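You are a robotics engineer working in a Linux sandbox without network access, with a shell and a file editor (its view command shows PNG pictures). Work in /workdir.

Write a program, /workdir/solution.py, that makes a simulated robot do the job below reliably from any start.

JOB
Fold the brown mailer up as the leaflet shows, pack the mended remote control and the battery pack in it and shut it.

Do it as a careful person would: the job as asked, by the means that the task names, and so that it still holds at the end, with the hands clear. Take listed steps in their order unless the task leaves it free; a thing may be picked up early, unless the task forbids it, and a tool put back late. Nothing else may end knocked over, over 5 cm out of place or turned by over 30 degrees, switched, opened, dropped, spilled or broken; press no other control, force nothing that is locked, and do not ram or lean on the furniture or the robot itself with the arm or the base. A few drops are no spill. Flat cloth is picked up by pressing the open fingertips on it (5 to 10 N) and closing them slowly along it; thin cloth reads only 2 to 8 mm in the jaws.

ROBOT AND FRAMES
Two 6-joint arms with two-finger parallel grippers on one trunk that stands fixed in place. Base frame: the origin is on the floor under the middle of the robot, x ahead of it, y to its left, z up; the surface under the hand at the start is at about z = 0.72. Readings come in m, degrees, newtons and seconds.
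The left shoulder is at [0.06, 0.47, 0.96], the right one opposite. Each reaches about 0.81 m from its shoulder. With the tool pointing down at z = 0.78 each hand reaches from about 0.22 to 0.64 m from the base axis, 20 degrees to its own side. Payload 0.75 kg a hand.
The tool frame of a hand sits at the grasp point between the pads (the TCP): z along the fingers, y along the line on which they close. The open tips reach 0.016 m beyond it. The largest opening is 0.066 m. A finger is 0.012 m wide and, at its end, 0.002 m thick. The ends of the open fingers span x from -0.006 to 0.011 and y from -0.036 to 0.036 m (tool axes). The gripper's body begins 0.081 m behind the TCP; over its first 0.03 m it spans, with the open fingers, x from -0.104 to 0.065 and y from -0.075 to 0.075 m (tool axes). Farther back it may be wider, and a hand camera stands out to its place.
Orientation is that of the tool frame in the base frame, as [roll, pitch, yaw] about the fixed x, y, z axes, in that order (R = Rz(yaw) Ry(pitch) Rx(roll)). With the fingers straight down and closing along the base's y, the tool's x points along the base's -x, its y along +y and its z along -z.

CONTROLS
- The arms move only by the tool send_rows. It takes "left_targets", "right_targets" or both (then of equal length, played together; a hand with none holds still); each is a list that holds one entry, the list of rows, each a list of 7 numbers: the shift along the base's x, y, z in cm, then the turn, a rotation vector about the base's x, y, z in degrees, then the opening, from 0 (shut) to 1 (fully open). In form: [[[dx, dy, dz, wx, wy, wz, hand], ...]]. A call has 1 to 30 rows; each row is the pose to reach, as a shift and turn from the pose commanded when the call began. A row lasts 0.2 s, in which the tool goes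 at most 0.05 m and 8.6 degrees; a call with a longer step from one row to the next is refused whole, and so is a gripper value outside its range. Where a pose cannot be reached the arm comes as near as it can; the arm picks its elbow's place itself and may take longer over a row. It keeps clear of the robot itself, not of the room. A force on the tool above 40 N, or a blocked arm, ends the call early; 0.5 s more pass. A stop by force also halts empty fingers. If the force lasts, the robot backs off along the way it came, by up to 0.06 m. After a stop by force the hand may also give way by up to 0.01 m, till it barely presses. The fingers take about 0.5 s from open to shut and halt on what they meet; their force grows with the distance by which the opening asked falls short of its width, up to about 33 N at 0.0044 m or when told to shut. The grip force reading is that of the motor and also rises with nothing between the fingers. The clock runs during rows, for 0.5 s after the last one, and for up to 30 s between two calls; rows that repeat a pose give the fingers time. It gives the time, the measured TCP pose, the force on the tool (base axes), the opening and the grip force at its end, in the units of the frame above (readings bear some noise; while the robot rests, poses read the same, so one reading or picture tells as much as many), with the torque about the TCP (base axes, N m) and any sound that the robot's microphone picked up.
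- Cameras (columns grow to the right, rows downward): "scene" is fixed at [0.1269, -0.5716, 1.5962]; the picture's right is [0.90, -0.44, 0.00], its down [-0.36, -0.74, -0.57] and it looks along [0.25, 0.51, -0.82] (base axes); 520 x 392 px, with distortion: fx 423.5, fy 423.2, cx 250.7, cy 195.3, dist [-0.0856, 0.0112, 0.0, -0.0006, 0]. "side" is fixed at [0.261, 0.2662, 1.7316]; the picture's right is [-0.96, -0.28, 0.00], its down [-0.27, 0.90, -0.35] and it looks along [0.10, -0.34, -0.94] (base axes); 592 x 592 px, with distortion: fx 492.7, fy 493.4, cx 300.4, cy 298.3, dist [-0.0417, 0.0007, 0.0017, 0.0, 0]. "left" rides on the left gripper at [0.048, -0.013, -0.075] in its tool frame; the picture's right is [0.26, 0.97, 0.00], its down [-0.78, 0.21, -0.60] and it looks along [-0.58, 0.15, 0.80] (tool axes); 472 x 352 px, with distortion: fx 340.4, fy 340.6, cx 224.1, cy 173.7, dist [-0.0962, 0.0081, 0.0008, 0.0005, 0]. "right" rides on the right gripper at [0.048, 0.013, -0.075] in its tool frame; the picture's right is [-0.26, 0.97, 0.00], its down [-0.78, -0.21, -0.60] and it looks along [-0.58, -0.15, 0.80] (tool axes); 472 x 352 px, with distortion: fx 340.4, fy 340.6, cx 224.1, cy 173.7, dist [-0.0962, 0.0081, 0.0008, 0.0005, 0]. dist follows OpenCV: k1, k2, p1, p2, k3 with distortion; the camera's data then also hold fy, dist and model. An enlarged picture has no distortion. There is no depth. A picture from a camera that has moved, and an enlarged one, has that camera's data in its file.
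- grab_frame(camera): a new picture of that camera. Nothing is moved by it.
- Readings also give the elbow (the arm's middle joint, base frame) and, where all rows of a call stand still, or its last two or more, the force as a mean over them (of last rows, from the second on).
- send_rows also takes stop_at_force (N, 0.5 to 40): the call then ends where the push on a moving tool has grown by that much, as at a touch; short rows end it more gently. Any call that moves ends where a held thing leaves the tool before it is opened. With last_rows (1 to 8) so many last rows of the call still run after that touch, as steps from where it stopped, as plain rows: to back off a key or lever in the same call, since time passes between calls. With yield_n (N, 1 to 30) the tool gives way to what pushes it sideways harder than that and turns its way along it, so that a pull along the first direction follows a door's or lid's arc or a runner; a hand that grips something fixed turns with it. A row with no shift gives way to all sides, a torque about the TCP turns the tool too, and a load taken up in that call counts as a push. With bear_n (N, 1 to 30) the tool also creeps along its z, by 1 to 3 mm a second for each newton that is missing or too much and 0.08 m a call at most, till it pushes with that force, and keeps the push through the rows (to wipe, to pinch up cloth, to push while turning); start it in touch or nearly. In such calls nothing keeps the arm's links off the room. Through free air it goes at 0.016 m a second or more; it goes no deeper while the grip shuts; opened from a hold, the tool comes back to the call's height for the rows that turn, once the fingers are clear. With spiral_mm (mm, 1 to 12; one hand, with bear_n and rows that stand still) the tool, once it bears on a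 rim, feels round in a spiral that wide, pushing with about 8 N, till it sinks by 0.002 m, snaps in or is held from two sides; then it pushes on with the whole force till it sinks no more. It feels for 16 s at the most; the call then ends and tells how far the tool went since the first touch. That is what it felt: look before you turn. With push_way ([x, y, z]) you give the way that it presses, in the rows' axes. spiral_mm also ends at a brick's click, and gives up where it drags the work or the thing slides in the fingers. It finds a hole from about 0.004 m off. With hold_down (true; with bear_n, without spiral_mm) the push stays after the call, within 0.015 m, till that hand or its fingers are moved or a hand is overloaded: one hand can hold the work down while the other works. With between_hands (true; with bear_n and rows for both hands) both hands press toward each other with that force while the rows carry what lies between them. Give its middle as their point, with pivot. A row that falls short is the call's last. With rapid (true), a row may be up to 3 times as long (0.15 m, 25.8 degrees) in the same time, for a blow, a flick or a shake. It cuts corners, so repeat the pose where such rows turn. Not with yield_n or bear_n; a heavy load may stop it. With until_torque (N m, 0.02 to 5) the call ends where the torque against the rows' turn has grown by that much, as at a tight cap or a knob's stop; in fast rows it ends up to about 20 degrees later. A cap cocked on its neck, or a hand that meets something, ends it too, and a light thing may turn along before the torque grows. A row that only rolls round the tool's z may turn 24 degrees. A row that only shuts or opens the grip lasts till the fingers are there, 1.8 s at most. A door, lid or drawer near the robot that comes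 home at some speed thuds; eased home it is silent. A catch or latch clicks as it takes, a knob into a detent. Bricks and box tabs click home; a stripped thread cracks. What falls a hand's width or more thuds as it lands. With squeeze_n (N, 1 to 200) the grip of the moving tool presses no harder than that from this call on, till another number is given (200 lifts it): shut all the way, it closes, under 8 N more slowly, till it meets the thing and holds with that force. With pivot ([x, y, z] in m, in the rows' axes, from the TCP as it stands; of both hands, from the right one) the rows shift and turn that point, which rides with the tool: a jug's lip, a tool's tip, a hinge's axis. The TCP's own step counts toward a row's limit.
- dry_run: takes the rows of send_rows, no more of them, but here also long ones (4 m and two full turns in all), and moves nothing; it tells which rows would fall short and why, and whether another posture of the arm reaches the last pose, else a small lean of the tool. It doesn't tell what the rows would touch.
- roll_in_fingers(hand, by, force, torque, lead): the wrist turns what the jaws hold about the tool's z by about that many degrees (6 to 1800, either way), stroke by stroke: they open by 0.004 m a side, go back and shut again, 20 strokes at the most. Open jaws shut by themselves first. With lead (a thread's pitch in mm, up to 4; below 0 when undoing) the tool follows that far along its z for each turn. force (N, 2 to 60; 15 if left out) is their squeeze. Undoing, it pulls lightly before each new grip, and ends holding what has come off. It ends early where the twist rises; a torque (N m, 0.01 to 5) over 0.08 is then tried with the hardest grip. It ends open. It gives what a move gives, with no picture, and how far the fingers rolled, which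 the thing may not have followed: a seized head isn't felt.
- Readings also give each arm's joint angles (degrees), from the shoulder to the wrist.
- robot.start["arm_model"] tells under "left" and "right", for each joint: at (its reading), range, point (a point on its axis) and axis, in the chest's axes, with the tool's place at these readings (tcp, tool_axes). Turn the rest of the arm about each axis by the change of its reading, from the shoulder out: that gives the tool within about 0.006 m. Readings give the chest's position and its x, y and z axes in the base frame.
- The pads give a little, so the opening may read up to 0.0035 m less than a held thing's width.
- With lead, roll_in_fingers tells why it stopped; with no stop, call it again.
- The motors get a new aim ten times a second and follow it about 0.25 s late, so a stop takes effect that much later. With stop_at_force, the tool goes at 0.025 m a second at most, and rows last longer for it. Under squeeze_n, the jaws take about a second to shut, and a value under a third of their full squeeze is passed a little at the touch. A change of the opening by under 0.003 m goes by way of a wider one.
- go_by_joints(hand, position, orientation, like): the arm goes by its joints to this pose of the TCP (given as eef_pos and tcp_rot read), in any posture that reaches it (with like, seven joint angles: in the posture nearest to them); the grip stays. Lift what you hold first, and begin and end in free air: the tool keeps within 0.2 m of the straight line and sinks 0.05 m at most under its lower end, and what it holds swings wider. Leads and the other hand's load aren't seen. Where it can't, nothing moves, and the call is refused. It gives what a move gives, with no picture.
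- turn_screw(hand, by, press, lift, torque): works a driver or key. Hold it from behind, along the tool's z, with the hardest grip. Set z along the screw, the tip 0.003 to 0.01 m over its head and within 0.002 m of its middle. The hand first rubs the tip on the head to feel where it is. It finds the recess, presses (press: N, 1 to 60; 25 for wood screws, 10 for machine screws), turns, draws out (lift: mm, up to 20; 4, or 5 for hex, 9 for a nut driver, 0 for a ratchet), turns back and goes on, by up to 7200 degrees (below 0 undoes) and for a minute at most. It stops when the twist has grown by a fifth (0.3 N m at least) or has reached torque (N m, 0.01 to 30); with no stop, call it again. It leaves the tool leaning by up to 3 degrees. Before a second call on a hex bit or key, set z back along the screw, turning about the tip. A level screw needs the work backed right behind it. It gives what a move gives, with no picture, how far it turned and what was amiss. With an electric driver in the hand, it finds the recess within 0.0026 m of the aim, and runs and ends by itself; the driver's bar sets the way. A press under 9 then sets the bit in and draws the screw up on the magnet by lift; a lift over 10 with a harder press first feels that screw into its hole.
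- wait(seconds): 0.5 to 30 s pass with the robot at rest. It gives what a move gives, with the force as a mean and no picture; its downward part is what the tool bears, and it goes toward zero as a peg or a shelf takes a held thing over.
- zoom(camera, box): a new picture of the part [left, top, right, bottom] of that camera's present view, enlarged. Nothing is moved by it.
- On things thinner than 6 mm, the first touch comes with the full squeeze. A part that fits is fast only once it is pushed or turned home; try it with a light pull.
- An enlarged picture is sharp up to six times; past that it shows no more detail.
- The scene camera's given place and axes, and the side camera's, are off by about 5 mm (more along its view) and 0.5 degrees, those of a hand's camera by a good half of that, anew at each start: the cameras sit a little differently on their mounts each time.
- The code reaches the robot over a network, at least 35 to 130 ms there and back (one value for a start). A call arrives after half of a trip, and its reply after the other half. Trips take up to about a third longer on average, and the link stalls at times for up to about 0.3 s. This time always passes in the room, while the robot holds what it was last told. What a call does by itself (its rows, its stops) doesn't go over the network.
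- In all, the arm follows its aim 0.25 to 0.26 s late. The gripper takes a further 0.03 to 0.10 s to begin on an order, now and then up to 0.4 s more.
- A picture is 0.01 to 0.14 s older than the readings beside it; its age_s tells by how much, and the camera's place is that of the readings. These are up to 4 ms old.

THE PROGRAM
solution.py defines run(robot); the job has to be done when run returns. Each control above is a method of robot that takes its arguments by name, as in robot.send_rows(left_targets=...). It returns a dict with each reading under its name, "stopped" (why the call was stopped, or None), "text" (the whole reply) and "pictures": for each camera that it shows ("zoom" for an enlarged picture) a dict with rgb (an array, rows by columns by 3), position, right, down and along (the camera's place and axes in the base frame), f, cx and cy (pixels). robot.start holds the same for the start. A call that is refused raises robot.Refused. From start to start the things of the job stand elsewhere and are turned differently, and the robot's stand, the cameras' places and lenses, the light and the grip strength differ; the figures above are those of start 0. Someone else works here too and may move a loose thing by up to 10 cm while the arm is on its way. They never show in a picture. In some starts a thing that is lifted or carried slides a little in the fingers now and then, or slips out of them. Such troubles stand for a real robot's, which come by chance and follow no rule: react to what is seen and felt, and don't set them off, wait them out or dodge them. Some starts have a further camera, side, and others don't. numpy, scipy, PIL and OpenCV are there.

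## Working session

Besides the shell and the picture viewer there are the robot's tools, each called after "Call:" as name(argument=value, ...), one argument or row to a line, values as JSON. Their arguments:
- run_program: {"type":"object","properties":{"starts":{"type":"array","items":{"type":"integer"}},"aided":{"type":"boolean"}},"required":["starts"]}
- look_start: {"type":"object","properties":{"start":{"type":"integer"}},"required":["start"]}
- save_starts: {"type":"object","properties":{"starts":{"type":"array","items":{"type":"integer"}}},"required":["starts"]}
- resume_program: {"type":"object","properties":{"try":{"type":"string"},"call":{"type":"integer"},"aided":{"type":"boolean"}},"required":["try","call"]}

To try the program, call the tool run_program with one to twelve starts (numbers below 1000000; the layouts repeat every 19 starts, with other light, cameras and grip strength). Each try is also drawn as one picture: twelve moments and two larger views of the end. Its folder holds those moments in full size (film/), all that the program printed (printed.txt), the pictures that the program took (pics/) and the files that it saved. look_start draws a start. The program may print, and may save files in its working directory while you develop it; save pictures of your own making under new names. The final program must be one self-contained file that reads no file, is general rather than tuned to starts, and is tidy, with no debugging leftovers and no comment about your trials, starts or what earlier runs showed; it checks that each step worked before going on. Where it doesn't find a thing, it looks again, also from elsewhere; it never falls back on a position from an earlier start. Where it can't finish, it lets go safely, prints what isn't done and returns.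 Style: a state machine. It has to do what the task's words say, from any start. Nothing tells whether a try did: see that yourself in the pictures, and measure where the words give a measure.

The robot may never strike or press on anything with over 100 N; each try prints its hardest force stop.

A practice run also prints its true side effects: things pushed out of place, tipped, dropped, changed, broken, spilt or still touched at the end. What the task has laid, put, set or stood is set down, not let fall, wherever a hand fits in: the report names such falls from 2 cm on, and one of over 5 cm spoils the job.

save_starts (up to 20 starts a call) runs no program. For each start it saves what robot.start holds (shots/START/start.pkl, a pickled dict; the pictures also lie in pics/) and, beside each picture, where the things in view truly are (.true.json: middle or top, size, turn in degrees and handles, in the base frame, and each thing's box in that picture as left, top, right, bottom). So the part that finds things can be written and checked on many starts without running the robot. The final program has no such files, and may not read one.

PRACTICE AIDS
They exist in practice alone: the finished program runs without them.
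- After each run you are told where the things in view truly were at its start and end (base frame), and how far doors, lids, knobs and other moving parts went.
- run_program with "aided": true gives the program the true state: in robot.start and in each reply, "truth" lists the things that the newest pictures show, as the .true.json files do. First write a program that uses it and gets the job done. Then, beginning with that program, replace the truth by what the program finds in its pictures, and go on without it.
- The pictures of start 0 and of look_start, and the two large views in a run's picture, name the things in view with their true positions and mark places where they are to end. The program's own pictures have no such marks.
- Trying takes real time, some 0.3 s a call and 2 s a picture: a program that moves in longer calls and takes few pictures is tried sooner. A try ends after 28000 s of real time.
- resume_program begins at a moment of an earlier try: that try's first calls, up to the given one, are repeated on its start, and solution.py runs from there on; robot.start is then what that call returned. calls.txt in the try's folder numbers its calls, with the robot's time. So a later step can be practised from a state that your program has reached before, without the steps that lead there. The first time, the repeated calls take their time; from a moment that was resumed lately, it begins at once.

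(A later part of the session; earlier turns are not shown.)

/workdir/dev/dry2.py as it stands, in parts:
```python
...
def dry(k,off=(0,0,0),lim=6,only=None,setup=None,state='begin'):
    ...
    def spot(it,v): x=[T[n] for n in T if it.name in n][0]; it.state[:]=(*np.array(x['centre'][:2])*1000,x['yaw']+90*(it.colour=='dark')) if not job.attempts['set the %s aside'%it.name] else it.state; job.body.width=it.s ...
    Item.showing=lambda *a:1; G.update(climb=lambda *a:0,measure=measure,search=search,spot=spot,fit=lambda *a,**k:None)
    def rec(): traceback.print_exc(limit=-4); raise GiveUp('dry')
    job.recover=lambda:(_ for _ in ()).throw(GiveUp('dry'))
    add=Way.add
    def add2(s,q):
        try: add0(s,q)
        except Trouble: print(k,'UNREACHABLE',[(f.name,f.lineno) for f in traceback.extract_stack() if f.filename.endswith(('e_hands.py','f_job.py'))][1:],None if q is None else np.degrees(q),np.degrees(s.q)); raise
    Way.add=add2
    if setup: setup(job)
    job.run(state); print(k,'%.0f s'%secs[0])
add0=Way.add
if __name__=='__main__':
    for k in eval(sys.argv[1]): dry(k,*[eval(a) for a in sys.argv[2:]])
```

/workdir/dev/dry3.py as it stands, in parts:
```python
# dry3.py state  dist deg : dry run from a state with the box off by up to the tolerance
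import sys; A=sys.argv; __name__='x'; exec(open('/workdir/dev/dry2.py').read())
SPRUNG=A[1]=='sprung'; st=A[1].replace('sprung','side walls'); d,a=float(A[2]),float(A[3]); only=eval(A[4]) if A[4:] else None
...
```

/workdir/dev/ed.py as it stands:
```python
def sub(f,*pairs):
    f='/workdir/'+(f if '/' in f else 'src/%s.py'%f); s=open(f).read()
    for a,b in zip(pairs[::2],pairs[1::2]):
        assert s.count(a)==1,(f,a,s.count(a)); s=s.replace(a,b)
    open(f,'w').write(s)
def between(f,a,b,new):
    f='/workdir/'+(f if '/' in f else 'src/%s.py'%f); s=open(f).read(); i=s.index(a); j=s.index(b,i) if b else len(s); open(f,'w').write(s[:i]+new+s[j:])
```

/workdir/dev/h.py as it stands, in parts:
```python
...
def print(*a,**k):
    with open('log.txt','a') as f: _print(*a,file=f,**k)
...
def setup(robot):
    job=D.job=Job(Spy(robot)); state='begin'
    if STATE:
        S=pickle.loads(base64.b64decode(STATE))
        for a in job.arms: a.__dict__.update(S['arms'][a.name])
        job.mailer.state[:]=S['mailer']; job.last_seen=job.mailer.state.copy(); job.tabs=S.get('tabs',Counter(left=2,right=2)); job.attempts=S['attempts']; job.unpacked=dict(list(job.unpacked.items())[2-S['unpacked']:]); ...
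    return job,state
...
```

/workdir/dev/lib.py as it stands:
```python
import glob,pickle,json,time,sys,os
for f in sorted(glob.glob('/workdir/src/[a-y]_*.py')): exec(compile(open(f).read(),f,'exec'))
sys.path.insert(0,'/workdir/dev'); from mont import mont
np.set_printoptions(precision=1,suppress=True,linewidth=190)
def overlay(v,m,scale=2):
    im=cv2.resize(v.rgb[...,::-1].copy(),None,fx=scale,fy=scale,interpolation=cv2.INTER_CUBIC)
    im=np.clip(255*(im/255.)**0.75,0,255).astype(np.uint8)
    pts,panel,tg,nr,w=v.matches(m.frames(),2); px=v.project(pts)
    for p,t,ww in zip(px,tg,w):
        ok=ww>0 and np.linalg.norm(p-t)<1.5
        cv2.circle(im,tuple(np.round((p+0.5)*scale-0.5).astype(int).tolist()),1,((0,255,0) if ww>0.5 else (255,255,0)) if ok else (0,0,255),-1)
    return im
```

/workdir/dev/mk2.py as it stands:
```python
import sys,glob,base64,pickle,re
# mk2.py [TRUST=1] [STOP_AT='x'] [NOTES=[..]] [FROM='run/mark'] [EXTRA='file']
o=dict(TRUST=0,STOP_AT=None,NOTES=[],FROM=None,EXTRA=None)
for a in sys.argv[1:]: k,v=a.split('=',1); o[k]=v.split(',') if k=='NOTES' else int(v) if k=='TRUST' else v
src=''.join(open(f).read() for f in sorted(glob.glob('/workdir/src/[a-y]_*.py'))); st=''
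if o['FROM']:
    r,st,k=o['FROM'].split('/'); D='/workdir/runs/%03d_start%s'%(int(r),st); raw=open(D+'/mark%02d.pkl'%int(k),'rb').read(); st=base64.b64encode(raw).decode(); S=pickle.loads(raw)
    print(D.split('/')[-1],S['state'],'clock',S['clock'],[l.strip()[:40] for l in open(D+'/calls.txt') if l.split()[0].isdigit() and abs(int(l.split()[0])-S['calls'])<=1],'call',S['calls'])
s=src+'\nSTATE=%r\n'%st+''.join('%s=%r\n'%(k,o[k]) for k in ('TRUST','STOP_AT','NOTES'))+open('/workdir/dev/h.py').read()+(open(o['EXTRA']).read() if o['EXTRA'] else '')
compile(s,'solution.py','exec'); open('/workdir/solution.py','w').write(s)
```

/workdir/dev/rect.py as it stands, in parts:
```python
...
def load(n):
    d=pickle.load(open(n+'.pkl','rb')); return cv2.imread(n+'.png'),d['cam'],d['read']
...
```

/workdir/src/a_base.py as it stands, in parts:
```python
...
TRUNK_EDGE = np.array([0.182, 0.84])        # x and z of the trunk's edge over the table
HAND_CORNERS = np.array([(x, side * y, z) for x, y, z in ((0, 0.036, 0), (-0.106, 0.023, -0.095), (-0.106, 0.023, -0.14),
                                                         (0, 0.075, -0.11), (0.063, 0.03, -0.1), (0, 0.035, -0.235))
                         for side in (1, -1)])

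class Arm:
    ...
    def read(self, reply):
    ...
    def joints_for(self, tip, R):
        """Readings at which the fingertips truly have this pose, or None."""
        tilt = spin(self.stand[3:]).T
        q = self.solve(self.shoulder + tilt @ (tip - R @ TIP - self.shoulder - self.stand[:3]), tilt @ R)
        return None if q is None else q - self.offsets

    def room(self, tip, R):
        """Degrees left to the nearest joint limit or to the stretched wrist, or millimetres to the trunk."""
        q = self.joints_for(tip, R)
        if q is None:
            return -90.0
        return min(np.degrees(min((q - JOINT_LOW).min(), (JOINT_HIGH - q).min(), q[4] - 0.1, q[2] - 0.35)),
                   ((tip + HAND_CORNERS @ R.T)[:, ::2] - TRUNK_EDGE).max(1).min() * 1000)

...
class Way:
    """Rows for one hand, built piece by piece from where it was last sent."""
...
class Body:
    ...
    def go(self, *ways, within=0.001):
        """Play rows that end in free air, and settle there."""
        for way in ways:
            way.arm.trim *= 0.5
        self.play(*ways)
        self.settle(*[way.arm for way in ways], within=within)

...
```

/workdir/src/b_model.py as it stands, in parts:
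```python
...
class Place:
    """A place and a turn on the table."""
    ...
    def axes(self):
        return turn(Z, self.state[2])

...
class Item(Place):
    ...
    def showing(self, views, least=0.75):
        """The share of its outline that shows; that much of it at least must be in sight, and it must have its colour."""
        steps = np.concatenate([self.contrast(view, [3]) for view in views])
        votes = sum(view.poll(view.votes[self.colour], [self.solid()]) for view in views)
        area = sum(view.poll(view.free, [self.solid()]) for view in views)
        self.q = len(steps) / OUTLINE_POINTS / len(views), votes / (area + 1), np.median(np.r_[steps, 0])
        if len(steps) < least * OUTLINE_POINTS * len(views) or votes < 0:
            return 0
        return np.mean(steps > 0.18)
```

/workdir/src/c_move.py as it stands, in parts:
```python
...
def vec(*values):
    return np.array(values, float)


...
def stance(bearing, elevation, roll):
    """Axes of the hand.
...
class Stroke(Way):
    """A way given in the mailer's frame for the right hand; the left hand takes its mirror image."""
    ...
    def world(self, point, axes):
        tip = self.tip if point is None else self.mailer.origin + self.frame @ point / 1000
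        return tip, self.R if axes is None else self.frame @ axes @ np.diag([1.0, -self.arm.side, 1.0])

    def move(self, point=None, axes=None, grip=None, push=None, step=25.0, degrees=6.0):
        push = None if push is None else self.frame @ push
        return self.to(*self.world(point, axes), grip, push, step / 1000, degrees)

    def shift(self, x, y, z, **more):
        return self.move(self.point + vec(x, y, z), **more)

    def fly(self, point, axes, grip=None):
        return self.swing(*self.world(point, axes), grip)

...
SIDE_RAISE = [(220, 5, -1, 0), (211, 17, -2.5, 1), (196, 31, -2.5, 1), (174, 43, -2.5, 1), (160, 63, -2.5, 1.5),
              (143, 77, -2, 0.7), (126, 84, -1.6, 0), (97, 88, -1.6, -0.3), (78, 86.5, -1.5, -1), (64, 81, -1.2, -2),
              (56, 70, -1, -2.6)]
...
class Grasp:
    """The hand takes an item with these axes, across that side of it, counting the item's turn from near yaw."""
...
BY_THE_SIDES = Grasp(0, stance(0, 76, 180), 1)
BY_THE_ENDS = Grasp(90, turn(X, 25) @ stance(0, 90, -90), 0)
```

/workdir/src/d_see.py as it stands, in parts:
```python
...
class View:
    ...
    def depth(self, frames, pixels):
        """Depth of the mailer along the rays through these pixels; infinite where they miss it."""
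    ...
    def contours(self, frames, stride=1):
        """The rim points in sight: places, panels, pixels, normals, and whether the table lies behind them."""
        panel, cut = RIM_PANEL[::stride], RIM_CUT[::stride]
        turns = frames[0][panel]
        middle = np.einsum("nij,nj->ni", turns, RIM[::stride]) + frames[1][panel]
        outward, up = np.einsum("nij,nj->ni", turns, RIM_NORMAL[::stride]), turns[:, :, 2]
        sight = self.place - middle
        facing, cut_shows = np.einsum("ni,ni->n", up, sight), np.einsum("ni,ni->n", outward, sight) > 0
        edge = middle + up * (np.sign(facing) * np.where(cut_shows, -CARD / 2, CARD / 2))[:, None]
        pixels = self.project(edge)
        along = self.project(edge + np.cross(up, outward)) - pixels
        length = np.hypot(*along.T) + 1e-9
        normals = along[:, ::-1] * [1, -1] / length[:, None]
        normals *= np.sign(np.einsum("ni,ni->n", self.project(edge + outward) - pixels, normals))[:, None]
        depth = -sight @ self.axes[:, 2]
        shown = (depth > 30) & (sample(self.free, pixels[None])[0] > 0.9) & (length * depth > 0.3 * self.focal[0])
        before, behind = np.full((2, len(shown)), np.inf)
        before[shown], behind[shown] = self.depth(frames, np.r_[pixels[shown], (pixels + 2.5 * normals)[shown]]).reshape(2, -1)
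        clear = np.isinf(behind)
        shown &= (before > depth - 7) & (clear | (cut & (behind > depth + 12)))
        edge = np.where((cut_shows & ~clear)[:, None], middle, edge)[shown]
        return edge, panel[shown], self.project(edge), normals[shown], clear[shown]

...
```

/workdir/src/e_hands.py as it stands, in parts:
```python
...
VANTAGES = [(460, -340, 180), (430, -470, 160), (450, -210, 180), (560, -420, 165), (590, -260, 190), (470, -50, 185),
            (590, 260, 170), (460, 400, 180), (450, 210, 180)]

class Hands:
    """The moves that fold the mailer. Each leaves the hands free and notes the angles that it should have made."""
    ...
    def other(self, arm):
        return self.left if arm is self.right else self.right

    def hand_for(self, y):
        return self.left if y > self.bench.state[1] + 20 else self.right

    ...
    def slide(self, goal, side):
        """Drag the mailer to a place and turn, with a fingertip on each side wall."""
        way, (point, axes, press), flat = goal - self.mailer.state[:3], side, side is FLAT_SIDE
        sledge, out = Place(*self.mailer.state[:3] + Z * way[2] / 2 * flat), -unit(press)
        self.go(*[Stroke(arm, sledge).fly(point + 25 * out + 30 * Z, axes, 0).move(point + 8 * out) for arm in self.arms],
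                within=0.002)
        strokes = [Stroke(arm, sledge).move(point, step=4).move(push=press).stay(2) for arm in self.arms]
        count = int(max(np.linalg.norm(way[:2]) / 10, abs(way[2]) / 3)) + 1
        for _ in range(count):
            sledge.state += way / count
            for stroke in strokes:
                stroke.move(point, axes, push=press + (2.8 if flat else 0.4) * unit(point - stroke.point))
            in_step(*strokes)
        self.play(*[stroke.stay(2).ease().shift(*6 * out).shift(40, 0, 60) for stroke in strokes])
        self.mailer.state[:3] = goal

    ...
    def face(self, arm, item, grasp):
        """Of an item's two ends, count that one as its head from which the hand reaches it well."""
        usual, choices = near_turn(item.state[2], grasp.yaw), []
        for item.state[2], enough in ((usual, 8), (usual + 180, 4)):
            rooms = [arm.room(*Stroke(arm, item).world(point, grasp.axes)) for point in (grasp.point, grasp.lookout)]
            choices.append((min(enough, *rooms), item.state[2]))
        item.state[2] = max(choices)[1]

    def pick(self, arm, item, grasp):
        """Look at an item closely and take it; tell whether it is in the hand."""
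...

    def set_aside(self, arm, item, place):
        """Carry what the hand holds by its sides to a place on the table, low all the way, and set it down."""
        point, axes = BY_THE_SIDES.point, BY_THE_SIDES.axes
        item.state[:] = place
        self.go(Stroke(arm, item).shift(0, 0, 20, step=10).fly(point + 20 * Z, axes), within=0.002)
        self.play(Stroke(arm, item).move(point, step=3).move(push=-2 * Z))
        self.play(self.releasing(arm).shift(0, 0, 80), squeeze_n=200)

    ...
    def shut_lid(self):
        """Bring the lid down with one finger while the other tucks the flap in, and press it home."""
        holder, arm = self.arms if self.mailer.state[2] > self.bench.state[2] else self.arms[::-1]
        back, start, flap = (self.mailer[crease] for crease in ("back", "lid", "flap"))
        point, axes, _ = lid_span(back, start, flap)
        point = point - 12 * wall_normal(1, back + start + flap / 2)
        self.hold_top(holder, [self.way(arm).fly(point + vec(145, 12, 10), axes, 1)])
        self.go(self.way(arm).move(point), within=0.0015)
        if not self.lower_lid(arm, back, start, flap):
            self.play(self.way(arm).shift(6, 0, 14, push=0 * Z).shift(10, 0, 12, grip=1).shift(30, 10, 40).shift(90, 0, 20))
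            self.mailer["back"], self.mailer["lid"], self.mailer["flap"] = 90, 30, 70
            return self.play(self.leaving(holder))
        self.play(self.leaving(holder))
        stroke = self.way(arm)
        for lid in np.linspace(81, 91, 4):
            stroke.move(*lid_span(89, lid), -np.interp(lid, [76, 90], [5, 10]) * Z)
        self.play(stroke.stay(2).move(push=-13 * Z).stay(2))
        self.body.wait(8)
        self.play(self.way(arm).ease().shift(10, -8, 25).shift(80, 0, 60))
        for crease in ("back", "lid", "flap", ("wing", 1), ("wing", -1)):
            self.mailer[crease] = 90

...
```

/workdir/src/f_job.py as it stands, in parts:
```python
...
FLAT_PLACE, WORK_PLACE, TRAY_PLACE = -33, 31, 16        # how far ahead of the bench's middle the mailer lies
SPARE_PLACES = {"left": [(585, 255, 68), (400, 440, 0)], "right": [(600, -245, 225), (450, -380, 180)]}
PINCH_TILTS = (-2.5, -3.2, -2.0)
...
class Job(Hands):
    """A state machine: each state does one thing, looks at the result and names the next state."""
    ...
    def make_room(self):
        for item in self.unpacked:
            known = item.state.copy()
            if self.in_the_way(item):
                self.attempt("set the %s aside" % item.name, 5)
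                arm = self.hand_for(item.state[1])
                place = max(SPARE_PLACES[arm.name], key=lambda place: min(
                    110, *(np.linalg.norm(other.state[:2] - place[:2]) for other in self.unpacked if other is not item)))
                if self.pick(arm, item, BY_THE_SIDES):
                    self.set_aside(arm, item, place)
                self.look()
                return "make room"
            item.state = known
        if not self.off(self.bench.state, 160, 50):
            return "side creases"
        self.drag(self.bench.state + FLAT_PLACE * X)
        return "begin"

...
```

```bash
cd /workdir && python3 - <<'E'
exec(open('/workdir/dev/ed.py').read())
sub('dev/dry2.py',"    Way.add=add2\n","""    Way.add=add2
    def sw2(s,tip,R,grip=None):
        if s.arm.joints_for(np.asarray(tip,float),R) is None: print(k,'UNREACH swing',s.arm.name,tip,R[:,2],[(f.name,f.lineno) for f in traceback.extract_stack() if f.filename.endswith(('e_hands.py','f_job.py'))][1:])
        return sw0(s,tip,R,grip)
    Way.swing=sw2
""","add0=Way.add","add0=Way.add; sw0=Way.swing")
E
python3 dev/dry2.py "[17]" "(0,0,0)" 4 2>&1 | cut -c1-330; ls shots/17/pics; python3 - <<'E'
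import json,glob
for f in glob.glob('/workdir/shots/17/pics/*scene.true.json'):
    u=json.load(open(f)); u=u if isinstance(u,list) else u['things']
    for t in u:
        if 'mailer ' not in t['name']: print(t['name'],t.get('centre'),t.get('size'),t.get('yaw'))
E
```

```text
17 UNREACH swing left [0.5 0.1 0.9] [-0.2  0.1 -1. ] [('make_room', 67), ('pick', 397)]
make room: the left arm cannot reach there
Not done: dry; the steps from 'make room' on are left.
17 50 s
000_left.json
000_left.png
000_left.true.json
000_right.json
000_right.png
000_right.true.json
000_scene.json
000_scene.png
000_scene.true.json
000_side.json
000_side.png
000_side.true.json
brown mailer [0.27, 0.232, 0.721] [0.196, 0.118, 0.003] -26.0
mended remote control [0.447, -0.071, 0.728] [0.042, 0.128, 0.016] -64.0
battery pack [0.544, 0.094, 0.728] [0.056, 0.034, 0.016] -33.0
```

View /workdir/shots/17/pics/000_scene.png

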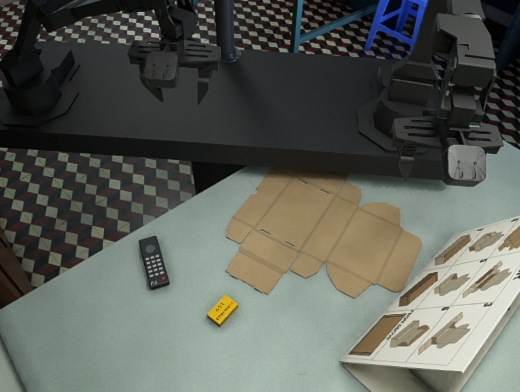

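```bash
cd /workdir && cat > /tmp/r17.py <<'E'
exec(open('/workdir/dev/lib.py').read())
class Rb: start=pickle.load(open('/workdir/shots/17/start.pkl','rb')); Refused=KeyError
job=Job(Rb)
for nm,st in (('bat',(544,94,-33)),('rem',(447,-71,26))):
  for arm in job.arms:
    for gn,g in (('sides',BY_THE_SIDES),('ends',BY_THE_ENDS)):
      for d in (0,180):
        it=Place(st[0],st[1],st[2]+d)
        print(nm,arm.name,gn,it.state[2],[round(arm.room(*Stroke(arm,it).world(p,g.axes))) for p in (g.point,g.point+26*Z,g.point+100*Z,g.lookout,16*Z+g.axes@vec(60,0,-100))], Stroke(arm,it).world(g.point,g.axes)[1][:,2].round(2))
E
python3 /tmp/r17.py
```

```text
bat left sides -33.0 [1, 1, 1, -90, 0] [ 0.2 -0.1 -1. ]
bat left sides 147.0 [-90, -90, -90, -90, -90] [-0.2  0.1 -1. ]
bat left ends -33.0 [-90, -90, -90, -90, -90] [ 0.2  0.3 -0.9]
bat left ends 147.0 [-90, -90, -90, -90, -90] [-0.2 -0.3 -0.9]
bat right sides -33.0 [-90, -90, -90, -90, -90] [-0.2  0.1 -1. ]
bat right sides 147.0 [-90, -90, -90, -90, -90] [ 0.2 -0.1 -1. ]
bat right ends -33.0 [-90, -90, -90, -90, -90] [ 0.2  0.3 -0.9]
bat right ends 147.0 [-90, -90, -90, -90, -90] [-0.2 -0.3 -0.9]
rem left sides 26.0 [-90, -90, -90, -90, -90] [ 0.2  0.1 -1. ]
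rem left sides 206.0 [-90, -90, -90, -90, -90] [-0.2 -0.1 -1. ]
rem left ends 26.0 [-90, -90, -90, -90, -90] [-0.2  0.4 -0.9]
rem left ends 206.0 [6, 9, 9, -90, 7] [ 0.2 -0.4 -0.9]
rem right sides 26.0 [-90, -90, -90, 24, 16] [-0.2 -0.1 -1. ]
rem right sides 206.0 [21, 22, 20, 16, 18] [ 0.2  0.1 -1. ]
rem right ends 26.0 [15, 18, 25, 30, 27] [-0.2  0.4 -0.9]
rem right ends 206.0 [-2, 1, 7, 5, 10] [ 0.2 -0.4 -0.9]
```

```bash
cd /workdir && python3 - <<'E'
exec(open('/workdir/dev/ed.py').read())
sub('b_model',"BY_THE_ENDS =","FROM_AFAR = Grasp(0, stance(0, 64, 180), 1)\nBY_THE_ENDS =")
sub('e_hands',"point, axes = BY_THE_SIDES.point, BY_THE_SIDES.axes","point, axes = FROM_AFAR.point, FROM_AFAR.axes")
sub('f_job',"self.pick(arm, item, BY_THE_SIDES)","self.pick(arm, item, FROM_AFAR)")
E
sed -i "s/(('sides',BY_THE_SIDES),('ends',BY_THE_ENDS))/(('far',FROM_AFAR),)/" /tmp/r17.py; python3 /tmp/r17.py; python3 dev/dry2.py "[17]" "(0,0,0)" 4 2>&1 | cut -c1-330
```

```text
17 UNREACH swing left [0.5 0.1 0.9] [-0.2  0.1 -1. ] [('make_room', 67), ('pick', 397)]
make room: the left arm cannot reach there
Not done: dry; the steps from 'make room' on are left.
17 50 sTraceback (most recent call last):
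  File "<stdin>", line 2, in <module>
  File "<string>", line 4, in sub
AssertionError: ('/workdir/src/b_model.py', 'BY_THE_ENDS =', 0)
Traceback (most recent call last):
  File "/tmp/r17.py", line 6, in <module>
    for gn,g in (('far',FROM_AFAR),):
                        ^^^^^^^^^
NameError: name 'FROM_AFAR' is not defined
```

```bash
cd /workdir && python3 - <<'E'
exec(open('/workdir/dev/ed.py').read())
sub('c_move',"BY_THE_ENDS =","FROM_AFAR = Grasp(0, stance(0, 64, 180), 1)\nBY_THE_ENDS =")
sub('e_hands',"point, axes = BY_THE_SIDES.point, BY_THE_SIDES.axes","point, axes = FROM_AFAR.point, FROM_AFAR.axes")
sub('f_job',"self.pick(arm, item, BY_THE_SIDES)","self.pick(arm, item, FROM_AFAR)")
E
python3 /tmp/r17.py; python3 dev/dry2.py "[17]" "(0,0,0)" 4 2>&1 | cut -c1-330
```

```text
bat left far -33.0 [5, 4, 3, 2, 3] [ 0.4 -0.2 -0.9]
bat left far 147.0 [-90, -90, -90, -90, -90] [-0.4  0.2 -0.9]
bat right far -33.0 [-90, -90, -90, -90, -90] [-0.4  0.2 -0.9]
bat right far 147.0 [-90, -90, -90, -90, -90] [ 0.4 -0.2 -0.9]
rem left far 26.0 [-90, -90, -90, -90, -90] [ 0.4  0.2 -0.9]
rem left far 206.0 [-90, -90, -90, -90, -90] [-0.4 -0.2 -0.9]
rem right far 26.0 [-90, -90, -90, -90, -90] [-0.4 -0.2 -0.9]
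rem right far 206.0 [18, 20, 29, 25, 29] [ 0.4  0.2 -0.9]
17 make_room>pick 397 of 12 {'lroom': (2, 11, '[-39.  40.  60.   3.  54. 173.]')}
17 make_room>pick 404 of 7 {'lroom': (2, 0, '[-39.  41.  63.   3.  50. 173.]')}
17 lid_up>raise_back 197 of 9 {'rroom': (3, 6, '[ 32.  67.  54.  74.  39. 164.]')}
17 front_wall>bring_to>slide 131 of 19 {'l:Lbe': (3, 15, 'fing'), 'r:Rbe': (3, 15, 'fing')}
17 back_wall>fold_back 253 of 33 {'rroom': (3, 2, '[ 27.  67.  57. 108.  58. 104.]')}
17 walls_upright>right_back 307 of 24 {'l:lid': (3, 3, 'fing'), 'l:Lw': (3, 15, 'fing')}
17 pack>put 440 of 19 {'r:front': (3, 2, 'fing')}
17 UNREACH swing left [0.6 0.3 1. ] [-0.5  0.1 -0.9] [('pack', 183), ('find', 378)]
pack: the left arm cannot reach there
Not done: dry; the steps from 'pack' on are left.
17 551 s
```

```bash
cd /workdir && python3 - <<'E'
exec(open('/workdir/dev/ed.py').read())
sub('c_move',"FROM_AFAR = Grasp(0, stance(0, 64, 180), 1)\n","","-90), 0)\n","-90), 0)\nFROM_AFAR = [Grasp(0, stance(askew, 64, 180), 1) for askew in (0, 9, -9)]\n")
sub('e_hands',"def set_aside(self, arm, item, place):","def set_aside(self, arm, item, grasp, place):","point, axes = FROM_AFAR.point, FROM_AFAR.axes","point, axes = grasp.point, grasp.axes",
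"(590, 260, 170), (460, 400, 180), (450, 210, 180)","(590, 260, -10), (460, 400, 10), (450, 210, 0)",
'''count that one as its head from which the hand reaches it well."""''','''count that one as its head from which the hand reaches it; tell how well it does."""''',
"((usual, 8), (usual + 180, 4))","((usual, 8), (usual + 180, 6))",
"        item.state[2] = max(choices)[1]\n","        room, item.state[2] = max(choices)\n        return room\n")
sub('f_job',"""                if self.pick(arm, item, FROM_AFAR):
                    self.set_aside(arm, item, place)
""","""                grasp = max(FROM_AFAR, key=partial(self.face, arm, item))
                if self.pick(arm, item, grasp):
                    self.set_aside(arm, item, grasp, place)
""","""                place = max(SPARE_PLACES[arm.name], key=lambda place: min(
                    110, *(np.linalg.norm(other.state[:2] - place[:2]) for other in self.unpacked if other is not item)))
""","""                other, = (other.state[:2] for other in self.unpacked if other is not item)
                place = max(SPARE_PLACES[arm.name], key=lambda place: min(110, np.linalg.norm(other - place[:2])))
""")
sub('a_base',"""HAND_CORNERS = np.array([(x, side * y, z) for x, y, z in ((0, 0.036, 0), (-0.106, 0.023, -0.095), (-0.106, 0.023, -0.14),
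                                                         (0, 0.075, -0.11), (0.063, 0.03, -0.1), (0, 0.035, -0.235))
                         for side in (1, -1)])""","""HAND_CORNERS = np.array([(x, side * y, z) for side in (1, -1) for x, y, z in (
    (0, 0.036, 0), (-0.106, 0.023, -0.095), (-0.106, 0.023, -0.14), (0, 0.075, -0.11), (0.063, 0.03, -0.1),
    (0, 0.035, -0.235))])""")
sub('b_model','"""The share of its outline that shows; that much of it at least must be in sight, and it must have its colour."""','"""The share of its outline that shows; at least that much must be in sight, and it must have its colour."""')
sub('d_see',"        before[shown], behind[shown] = self.depth(frames, np.r_[pixels[shown], (pixels + 2.5 * normals)[shown]]).reshape(2, -1)\n",
"        depths = self.depth(frames, np.r_[pixels[shown], (pixels + 2.5 * normals)[shown]])\n        before[shown], behind[shown] = depths.reshape(2, -1)\n")
sub('e_hands',"""        self.go(*[Stroke(arm, sledge).fly(point + 25 * out + 30 * Z, axes, 0).move(point + 8 * out) for arm in self.arms],
                within=0.002)""","""        self.go(*[Stroke(arm, sledge).fly(point + 25 * out + 30 * Z, axes, 0).move(point + 8 * out)
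                  for arm in self.arms], within=0.002)""",
"""shift(10, 0, 12, grip=1).shift(30, 10, 40).shift(90, 0, 20))""","""shift(10, 0, 12, grip=1)
                      .shift(30, 10, 40).shift(90, 0, 20))""")
E
python3 dev/dry2.py "[17]" "(0,0,0)" 4 2>&1 | cut -c1-330; cat dev/ld.py; cat dev/lib.py; ls runs | tail -30
```

```text
17 make_room>set_aside 428 of 10 {'lroom': (2, 9, '[-32.  68.  37.  25.  85.  67.]')}
17 UNREACHABLE [('make_room', 69), ('set_aside', 429)] [-31.6  70.3  35.8  24.7  83.4  66.5] [-31.6  69.9  36.   24.7  83.5  66.5]
make room: the left arm cannot reach there
17 let_go>set_down 527 of 4 {'lroom': (2, 3, '[-32.  68.  37.  25.  85.  67.]')}
17 UNREACHABLE [('let_go', 536), ('set_down', 531)] [-31.6  70.4  35.8  24.7  83.3  66.4] [-31.6  69.8  36.   24.7  83.6  66.6]
17 let_go 541 of 10 {'lroom': (2, 6, '[-34.  68.  26.  24.  95.  69.]')}
Not done: dry; the steps from 'make room' on are left.
17 66 s
exec(open('/workdir/dev/lib.py').read())
def short(n): return n if isinstance(n,str) else ('R' if n[1]>0 else 'L')+''.join(w[0] for w in n[0].split())
def load(f):
    d=pickle.load(open(f,'rb')); vs=[]; arms={}
    for p,a in d['views']:
        p=dict(p,rgb=cv2.imdecode(np.frombuffer(p['rgb'],np.uint8),1)); arm=None
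        if a: arm=arms.setdefault(a['name'],Arm.__new__(Arm)); arm.__dict__.update(a)
        vs.append(View(p,arm))
    d['views']=vs; d['arms']=list(arms.values()); return d
def mk(st): m=Mailer(0,0,0); m.state[:]=st; return m
def tstate(d): return np.where(d['known'],d['truth'],d['before'])
def show(st,known=None,lim=3): return ' '.join('%s=%.0f'%(short(n),st[figure(n)]) for n in NAMES[1:] if (known is None or known[figure(n)]) and abs(st[figure(n)])>=lim)
def grid_im(ims,cols,out):
    while len(ims)%cols: ims.append(ims[0]*0)
    cv2.imwrite(out,np.vstack([np.hstack(ims[i:i+cols]) for i in range(0,len(ims),cols)]))
import glob,pickle,json,time,sys,os
for f in sorted(glob.glob('/workdir/src/[a-y]_*.py')): exec(compile(open(f).read(),f,'exec'))
sys.path.insert(0,'/workdir/dev'); from mont import mont
np.set_printoptions(precision=1,suppress=True,linewidth=190)
def overlay(v,m,scale=2):
    im=cv2.resize(v.rgb[...,::-1].copy(),None,fx=scale,fy=scale,interpolation=cv2.INTER_CUBIC)
    im=np.clip(255*(im/255.)**0.75,0,255).astype(np.uint8)
    pts,panel,tg,nr,w=v.matches(m.frames(),2); px=v.project(pts)
    for p,t,ww in zip(px,tg,w):
        ok=ww>0 and np.linalg.norm(p-t)<1.5
        cv2.circle(im,tuple(np.round((p+0.5)*scale-0.5).astype(int).tolist()),1,((0,255,0) if ww>0.5 else (255,255,0)) if ok else (0,0,255),-1)
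    return im
085_start14
085_start16
085_start2
085_start4
086_start0
087_start0
088_start22
088_start24
088_start25
088_start26
088_start27
088_start28
089_start24
089_start25
089_start27
089_start28
089_start29
089_start33
089_start34
089_start37
090_start19
090_start20
090_start21
090_start23
090_start30
090_start31
090_start32
090_start35
090_start41
090_start45
```

```bash
cd /workdir && cat > /tmp/r17.py <<'E'
exec(open('/workdir/dev/lib.py').read())
class Rb: start=pickle.load(open('/workdir/shots/17/start.pkl','rb')); Refused=KeyError
job=Job(Rb)
for arm,xy in ((job.left,(537,328)),(job.left,(400,440)),(job.right,(600,-245)),(job.right,(540,-290)),(job.right,(450,-380))):
    for yaw in range(0,360,15):
        it=Place(*xy,yaw)
        a=[round(arm.room(*Stroke(arm,it).world(g.point,g.axes))) for g in FROM_AFAR]
        b=[]; ext=[]
        for g in (BY_THE_SIDES,BY_THE_ENDS):
            it=Place(*xy,yaw); job.face(arm,it,g); b.append(round(min(arm.room(*Stroke(arm,it).world(p,g.axes)) for p in (g.point,g.lookout))))
            P=np.vstack([ (lambda t,R:t+HAND_CORNERS@R.T)(*Stroke(arm,it).world(p,g.axes)) for p in (g.point,g.lookout)])*1000; ext.append(round((P[:,0]+arm.side*P[:,1]).max()))
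        if min(a)>3: print(arm.name,xy,yaw,a,b,ext)
E
python3 /tmp/r17.py
```

```text
left (537, 328) 0 [9, 5, 14] [13, 15] [984, 930]
left (537, 328) 15 [17, 12, 23] [28, 11] [995, 938]
left (537, 328) 30 [27, 21, 27] [28, 7] [998, 958]
left (537, 328) 45 [26, 28, 24] [26, 16] [991, 971]
left (537, 328) 60 [23, 25, 20] [24, 8] [998, 958]
left (537, 328) 75 [19, 21, 16] [22, -1] [995, 1003]
left (537, 328) 90 [15, 17, 12] [24, 10] [1025, 930]
left (537, 328) 105 [10, 13, 8] [26, 18] [990, 929]
left (537, 328) 210 [7, 4, 9] [28, 7] [998, 958]
left (537, 328) 225 [11, 8, 14] [26, 16] [991, 971]
left (537, 328) 240 [15, 13, 18] [24, 8] [998, 958]
left (537, 328) 255 [20, 17, 22] [22, -1] [995, 1003]
left (537, 328) 270 [23, 21, 25] [24, 10] [1025, 930]
left (537, 328) 285 [27, 25, 28] [26, 18] [990, 929]
left (537, 328) 300 [25, 28, 19] [28, 8] [977, 1085]
left (537, 328) 315 [15, 21, 10] [26, 12] [971, 1085]
left (537, 328) 330 [7, 12, 4] [10, 16] [977, 1085]
left (400, 440) 0 [7, 6, 8] [36, 37] [1000, 905]
left (400, 440) 15 [9, 7, 11] [36, 35] [1024, 913]
left (400, 440) 30 [13, 10, 16] [10, 33] [973, 933]
left (400, 440) 45 [19, 15, 23] [15, 31] [966, 946]
left (400, 440) 60 [26, 22, 30] [21, 30] [973, 959]
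left (400, 440) 75 [33, 29, 37] [26, 30] [970, 978]
left (400, 440) 90 [37, 36, 36] [27, 29] [1000, 1018]
left (400, 440) 105 [35, 36, 33] [22, 30] [965, 1046]
left (400, 440) 120 [33, 34, 32] [17, 31] [952, 1060]
left (400, 440) 135 [31, 32, 30] [12, 33] [946, 1060]
left (400, 440) 150 [30, 30, 29] [7, 34] [952, 1060]
left (400, 440) 165 [29, 29, 29] [36, 37] [965, 1046]
left (400, 440) 180 [29, 29, 29] [36, 37] [1000, 905]
left (400, 440) 195 [29, 29, 30] [36, 35] [1024, 913]
left (400, 440) 210 [30, 30, 31] [10, 33] [973, 933]
left (400, 440) 225 [32, 31, 33] [15, 31] [966, 946]
left (400, 440) 240 [34, 33, 35] [21, 30] [973, 959]
left (400, 440) 255 [36, 35, 38] [26, 30] [970, 978]
left (400, 440) 270 [35, 37, 31] [27, 29] [1000, 1018]
left (400, 440) 285 [28, 32, 24] [22, 30] [965, 1046]
left (400, 440) 300 [21, 25, 17] [17, 31] [952, 1060]
left (400, 440) 315 [15, 18, 12] [12, 33] [946, 1060]
left (400, 440) 330 [10, 13, 8] [7, 34] [952, 1060]
right (600, -245) 135 [10, 13, 6] [3, 20] [971, 951]
right (600, -245) 150 [15, 17, 12] [4, 18] [978, 964]
right (600, -245) 165 [18, 20, 16] [5, 15] [975, 983]
right (600, -245) 180 [21, 19, 19] [6, 10] [964, 1023]
right (600, -245) 225 [21, 19, 19] [6, 10] [951, 895]
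right (600, -245) 240 [18, 16, 20] [5, 15] [957, 904]
right (600, -245) 255 [15, 12, 17] [4, 18] [970, 909]
right (600, -245) 270 [10, 6, 13] [4, 20] [1005, 910]
right (540, -290) 90 [10, 13, 7] [23, 13] [990, 895]
right (540, -290) 105 [15, 18, 12] [20, 4] [1014, 903]
right (540, -290) 120 [19, 22, 17] [18, 9] [1025, 923]
right (540, -290) 135 [23, 25, 21] [16, 15] [1023, 936]
right (540, -290) 150 [26, 25, 25] [13, 24] [1025, 949]
right (540, -290) 165 [21, 16, 27] [11, 26] [1014, 968]
right (540, -290) 180 [12, 8, 18] [10, 22] [990, 1008]
right (540, -290) 195 [6, 6, 9] [9, 19] [955, 1036]
right (540, -290) 225 [15, 20, 10] [10, 10] [936, 1050]
right (540, -290) 240 [24, 27, 18] [12, 26] [942, 889]
right (540, -290) 255 [26, 24, 27] [14, 22] [940, 894]
right (540, -290) 270 [22, 20, 24] [23, 13] [990, 895]
right (540, -290) 285 [18, 16, 21] [20, 4] [1014, 903]
right (540, -290) 300 [14, 11, 17] [18, 9] [1025, 923]
right (540, -290) 315 [9, 6, 12] [16, 15] [1023, 936]
right (450, -380) 0 [21, 21, 22] [29, 34] [990, 1008]
right (450, -380) 15 [21, 21, 21] [29, 32] [955, 1036]
right (450, -380) 30 [21, 22, 21] [29, 29] [942, 1050]
right (450, -380) 45 [23, 24, 22] [30, 27] [936, 1050]
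right (450, -380) 60 [24, 26, 23] [31, 24] [942, 1050]
right (450, -380) 75 [27, 28, 25] [32, 23] [940, 1036]
right (450, -380) 90 [29, 31, 28] [31, 22] [990, 1008]
right (450, -380) 105 [32, 34, 31] [35, 21] [1014, 968]
right (450, -380) 120 [34, 29, 33] [33, 22] [1025, 949]
right (450, -380) 135 [26, 21, 31] [32, 23] [1023, 936]
right (450, -380) 150 [17, 13, 22] [30, 25] [1025, 923]
right (450, -380) 165 [9, 5, 14] [29, 27] [1014, 903]
right (450, -380) 225 [12, 16, 7] [30, 27] [936, 1050]
right (450, -380) 240 [20, 25, 15] [31, 24] [942, 1050]
right (450, -380) 255 [28, 33, 23] [32, 23] [940, 1036]
right (450, -380) 270 [34, 33, 31] [31, 22] [990, 1008]
right (450, -380) 285 [31, 30, 33] [35, 21] [1014, 968]
right (450, -380) 300 [29, 27, 30] [33, 22] [1025, 949]
right (450, -380) 315 [26, 25, 28] [32, 23] [1023, 936]
right (450, -380) 330 [24, 23, 25] [30, 25] [1025, 923]
right (450, -380) 345 [22, 21, 23] [29, 27] [1014, 903]
```

```bash
cd /workdir && python3 - <<'E'
exec(open('/workdir/dev/ed.py').read())
sub('f_job','[(585, 255, 68), (400, 440, 0)], "right": [(600, -245, 225), (450, -380, 180)]','[(537, 328, 285), (400, 440, 190)], "right": [(588, -238, 232), (450, -380, 120)]')
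sub('e_hands',"(590, 260, -10), (460, 400, 10)","(570, 310, 0), (450, 440, 15)")
E
python3 dev/dry2.py "[17]" "(0,0,0)" 4 2>&1 | cut -c1-330
cat > /tmp/v.py <<'E'
exec(open('/workdir/dev/ld.py').read())
class Rb: start=pickle.load(open('/workdir/shots/17/start.pkl','rb')); Refused=KeyError
job=Job(Rb)
print([round(job.hand_for(p[1]).room(*Stroke(job.hand_for(p[1]),Place(*p)).world(vec(20,0,285),stance(0,60,180)))) for p in VANTAGES])
for f in sorted(glob.glob('/workdir/runs/0[89][09]_*/look02.pkl')):
    d=load(f); out=[]; t0=time.process_time()
    for it in job.unpacked:
        for v in d['views']:
            s=spot(it,[v]); out.append('%.2f %s'%(s,it.state.round()))
    print(f[14:25],out,'%.1fs'%(time.process_time()-t0))
E
python3 /tmp/v.py
```

```text
17 lid_up>raise_back 197 of 9 {'rroom': (3, 6, '[ 32.  67.  54.  74.  39. 164.]')}
17 front_wall>bring_to>slide 131 of 19 {'l:Lbe': (3, 15, 'fing'), 'r:Rbe': (3, 15, 'fing')}
17 back_wall>fold_back 253 of 33 {'rroom': (3, 2, '[ 27.  67.  57. 108.  58. 104.]')}
17 walls_upright>right_back 307 of 24 {'l:lid': (3, 3, 'fing'), 'l:Lw': (3, 15, 'fing')}
17 pack>put 441 of 19 {'r:front': (3, 2, 'fing')}
17 lid_flaps>fold_flap 453 of 27 {'r:Rw': (3, 26, 'fing')}
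17 lid_flaps>fold_flap 457 of 14 {'r:Rw': (3, 2, 'fing')}
The mailer is folded, packed and shut.
17 719 s
[29, 34, 50, 30, 14, 41, 24, 32, 50]
080_start10 ['0.96 [ 313. -324.   31.]', '0.00 [218. -37.  76.]', '1.00 [ 484. -380.   97.]', '0.00 [666. 518.  40.]'] 1.0s
080_start15 ['0.93 [ 260. -322.    6.]', '0.00 [ 510. -105.   57.]', '1.00 [ 489. -390.  104.]', '0.00 [199. -55.  72.]'] 0.9s
080_start3/ ['0.96 [ 321. -331.  160.]', '0.00 [218. -33.  78.]', '0.99 [ 449. -337.   94.]', '0.00 [ 474. -159.   66.]'] 0.9s
080_start5/ ['0.94 [ 334. -366.    4.]', '0.00 [229. -21.  78.]', '1.00 [ 480. -391.   85.]', '0.00 [677. 521.   0.]'] 1.1s
080_start6/ ['0.95 [ 304. -314.  160.]', '0.00 [243. -19.  70.]', '1.00 [ 461. -328.   85.]', '0.00 [677. 505.  30.]'] 1.0s
080_start7/ ['0.94 [ 282. -359.  176.]', '0.00 [229. -43.  90.]', '1.00 [ 429. -357.   80.]', '0.00 [ 486. -180.  164.]'] 1.0s
080_start8/ ['0.95 [ 265. -308.  164.]', '0.00 [646.  54.  40.]', '0.99 [ 448. -318.  106.]', '0.00 [ 433. -303.   10.]'] 0.9s
080_start9/ ['1.00 [ 303. -318.  148.]', '0.00 [239. -22.  84.]', '1.00 [ 492. -324.   74.]', '0.00 [ 472. -157.   70.]'] 1.1s
089_start24 ['0.94 [ 333. -368.  184.]', '0.00 [ 504. -118.   70.]', '1.00 [ 478. -394.   86.]', '0.00 [ 483. -152.  164.]'] 0.8s
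089_start25 ['0.95 [ 302. -314.  160.]', '0.00 [ 511. -112.   66.]', '1.00 [ 460. -328.   85.]', '0.00 [669. 513. 146.]'] 0.9s
089_start27 ['0.95 [ 265. -308.  164.]', '0.00 [ 513. -103.   66.]', '0.99 [ 449. -317.  106.]', '0.00 [ 434. -302.   10.]'] 0.9s
089_start28 ['0.97 [ 304. -317.  149.]', '0.00 [240.  -6.  88.]', '1.00 [ 492. -323.   74.]', '0.00 [685. 513.   0.]'] 1.0s
089_start29 ['0.95 [ 312. -325.   32.]', '0.00 [220. -12.  80.]', '0.99 [ 482. -381.   98.]', '0.00 [665. 496. 140.]'] 0.9s
089_start33 ['0.95 [ 303. -348.  188.]', '0.00 [221. -32.  85.]', '1.00 [ 447. -327.  100.]', '0.00 [ 474. -159.   70.]'] 0.9s
089_start34 ['0.95 [ 260. -322.  186.]', '0.00 [ 503. -114.   70.]', '1.00 [ 490. -391.  105.]', '0.00 [675.  66.  28.]'] 0.9s
089_start37 ['0.99 [ 321. -319.   35.]', '0.00 [239. -27.  85.]', '1.00 [ 454. -345.  114.]', '0.00 [669. 513. 150.]'] 1.1s
090_start19 ['0.95 [ 272. -319.    5.]', '0.00 [655.  67.  52.]', '1.00 [ 477. -364.   94.]', '0.00 [ 470. -158.   70.]'] 1.1s
090_start20 ['0.96 [ 301. -347.   28.]', '0.00 [218. -29.  74.]', '1.00 [ 452. -380.   76.]', '0.00 [ 507. -188.  144.]'] 1.1s
090_start21 ['0.94 [ 246. -325.   -4.]', '0.00 [ 509. -116.   68.]', '1.00 [ 472. -343.   72.]', '0.00 [185. -86.  86.]'] 1.2s
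090_start23 ['0.95 [ 332. -331.  154.]', '0.00 [226. -17.  72.]', '1.00 [ 487. -404.   70.]', '0.00 [677. 497. 140.]'] 1.0s
090_start30 ['0.96 [ 301. -305.   12.]', '0.00 [ 509. -118.   68.]', '1.00 [ 424. -348.   89.]', '0.00 [667.  76. 104.]'] 1.0s
090_start31 ['0.94 [ 303. -297.  184.]', '0.00 [218. -25.  72.]', '0.99 [ 410. -369.   90.]', '0.00 [656.  52.  44.]'] 1.0s
090_start32 ['0.93 [ 318. -311.  184.]', '0.00 [620.  21.  48.]', '1.00 [ 432. -325.  118.]', '0.00 [660.  52.  42.]'] 1.0s
090_start35 ['0.96 [ 304. -349.   24.]', '0.00 [ 504. -111.   64.]', '1.00 [ 479. -394.  249.]', '0.00 [677. 513.  26.]'] 1.0s
090_start41 ['0.95 [ 320. -330.  159.]', '0.00 [225. -29.  80.]', '1.00 [ 448. -335.   94.]', '0.00 [669. 497. 140.]'] 0.9s
090_start45 ['0.96 [ 282. -359.   -4.]', '0.00 [ 513. -140.   82.]', '1.00 [ 430. -358.   82.]', '0.00 [ 474. -166.   70.]'] 0.9s
```

```bash
cd /workdir && cat > /tmp/kink.py <<'E'
_rs=Hands.raise_side
def rs(s,arm):
    first=SIDE_RAISE[0]
    if s.bench.state[1]==0 and s.attempts["lock the %s side wall" % arm.name]==1: SIDE_RAISE[0]=(220,14,-1,0); SIDE_RAISE[1]=(211,14,-2.5,0); print('   forced kink')
    try: _rs(s,arm)
    finally: SIDE_RAISE[0]=first; SIDE_RAISE[1]=(211,17,-2.5,1)
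Hands.raise_side=rs
E
grep -n "" runs/090_start31/log.txt | sed -n 1,200p | cut -c1-170 | grep -A22 "side_walls" | head -40
```

```text
28:-- m17 side_walls (call 193)
29:look17 428s [384.3   9.1 -87.6] front=90 Rbe=93 | err [ 1.   1.1 -0.1] Lw=-4 Li=4 q0.91 
30:look18 434s [384.3   9.2 -87.6] front=84 Rt=9 Ri=26 | err [-0.2 -0.3 -0. ] Rt=-9 Ri=8 Lw=-4 Li=4 q0.98 
31:look19 464s [381.3  10.9 -87.6] front=88 Ro=48 | err [0.8 0.1 0. ] Li=4 q0.89 
32:look20 498s [379.1  10.2 -88.4] front=84 Rt=34 Ri=71 | err [-0.3 -0.  -0.1] Rt=-21 Ri=23 Lw=-4 Li=4 q0.96 
33:look21 540s [378.3   9.6 -88.8] Ro=52 Rt=35 Ri=72 | err [-0.2  0.7  0.1] Rt=-20 Ri=22 Lbe=4 Li=4 q0.97 
34:look22 582s [373.4   9.6 -89.4] Ro=52 Rt=35 Ri=72 | err [ 0.2  0.1 -0.2] Rt=-22 Ri=24 Lbe=4 Lw=-4 Li=4 q0.97 
35:Not done: could not lock the right side wall; the steps from 'side walls' on are left.
```

```bash
cd /workdir && cat > /tmp/kink.py <<'E'
@fin
def run(robot):
    job,state=setup(robot); job.kinked_sides={job.right}; job.run(state)
E
python3 dev/mk2.py FROM=90/31/18 EXTRA=/tmp/kink.py STOP_AT=pack NOTES=crease_side,roll_side,raise_side;  grep -n "" runs/090_start35/log.txt | sed -n 1,200p | cut -c1-170 | grep -A22 "side_walls" | head -40
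```

```text
090_start31 side_walls clock 434.1 ['210 434.1 s grab_frame', '211 434.2 s grab_frame', '212 439.3 s send_rows'] call 211
30:-- m18 side_walls (call 210)
31:look18 449s [381.5   5.6 -86.1] front=89 Ro=49 | err [ 0.2  0.6 -0.1] Li=4 q0.91 
32:   TEXT heard: click, click
33:look19 477s [381.5   6.  -86.1] back=84 Ro=90 Rt=79 | err [-0.4 -0.7 -0. ]  q0.98 
34:look20 503s [386.8   1.7 -87.3] Rbe=90 Ri=100 | err [-0.1 -3.2  0.1] Ro=5 q0.86 
35:look21 510s [386.8   1.8 -87.3] Lo=0 Lt=8 Li=30 | err [-0.5 -0.9  0. ] Lt=21 Li=-25 q0.98 
36:look22 537s [391.5  -1.9 -87.9] Lo=48 | err [-1.  -2.4 -0. ] Rw=-4 Ro=4 q0.77 
37:look23 572s [386.9   0.7 -86.3] Lo=52 Lt=34 Li=70 | err [-0.8  0.1  0.1] Lt=9 Li=-8 q0.96 
38:look24 615s [387.1  -0.1 -85.3] Lo=52 Lt=35 Li=70 | err [-1.3  0.1 -0.1] Rw=-4 Lt=9 Li=-9 q0.94 
39:look25 654s [388.9   0.3 -84.6] Lo=52 Lt=36 Li=70 | err [-1.1 -0.1 -0.1] Lt=12 Li=-11 q0.95 
40:Not done: could not lock the left side wall; the steps from 'side walls' on are left.
```

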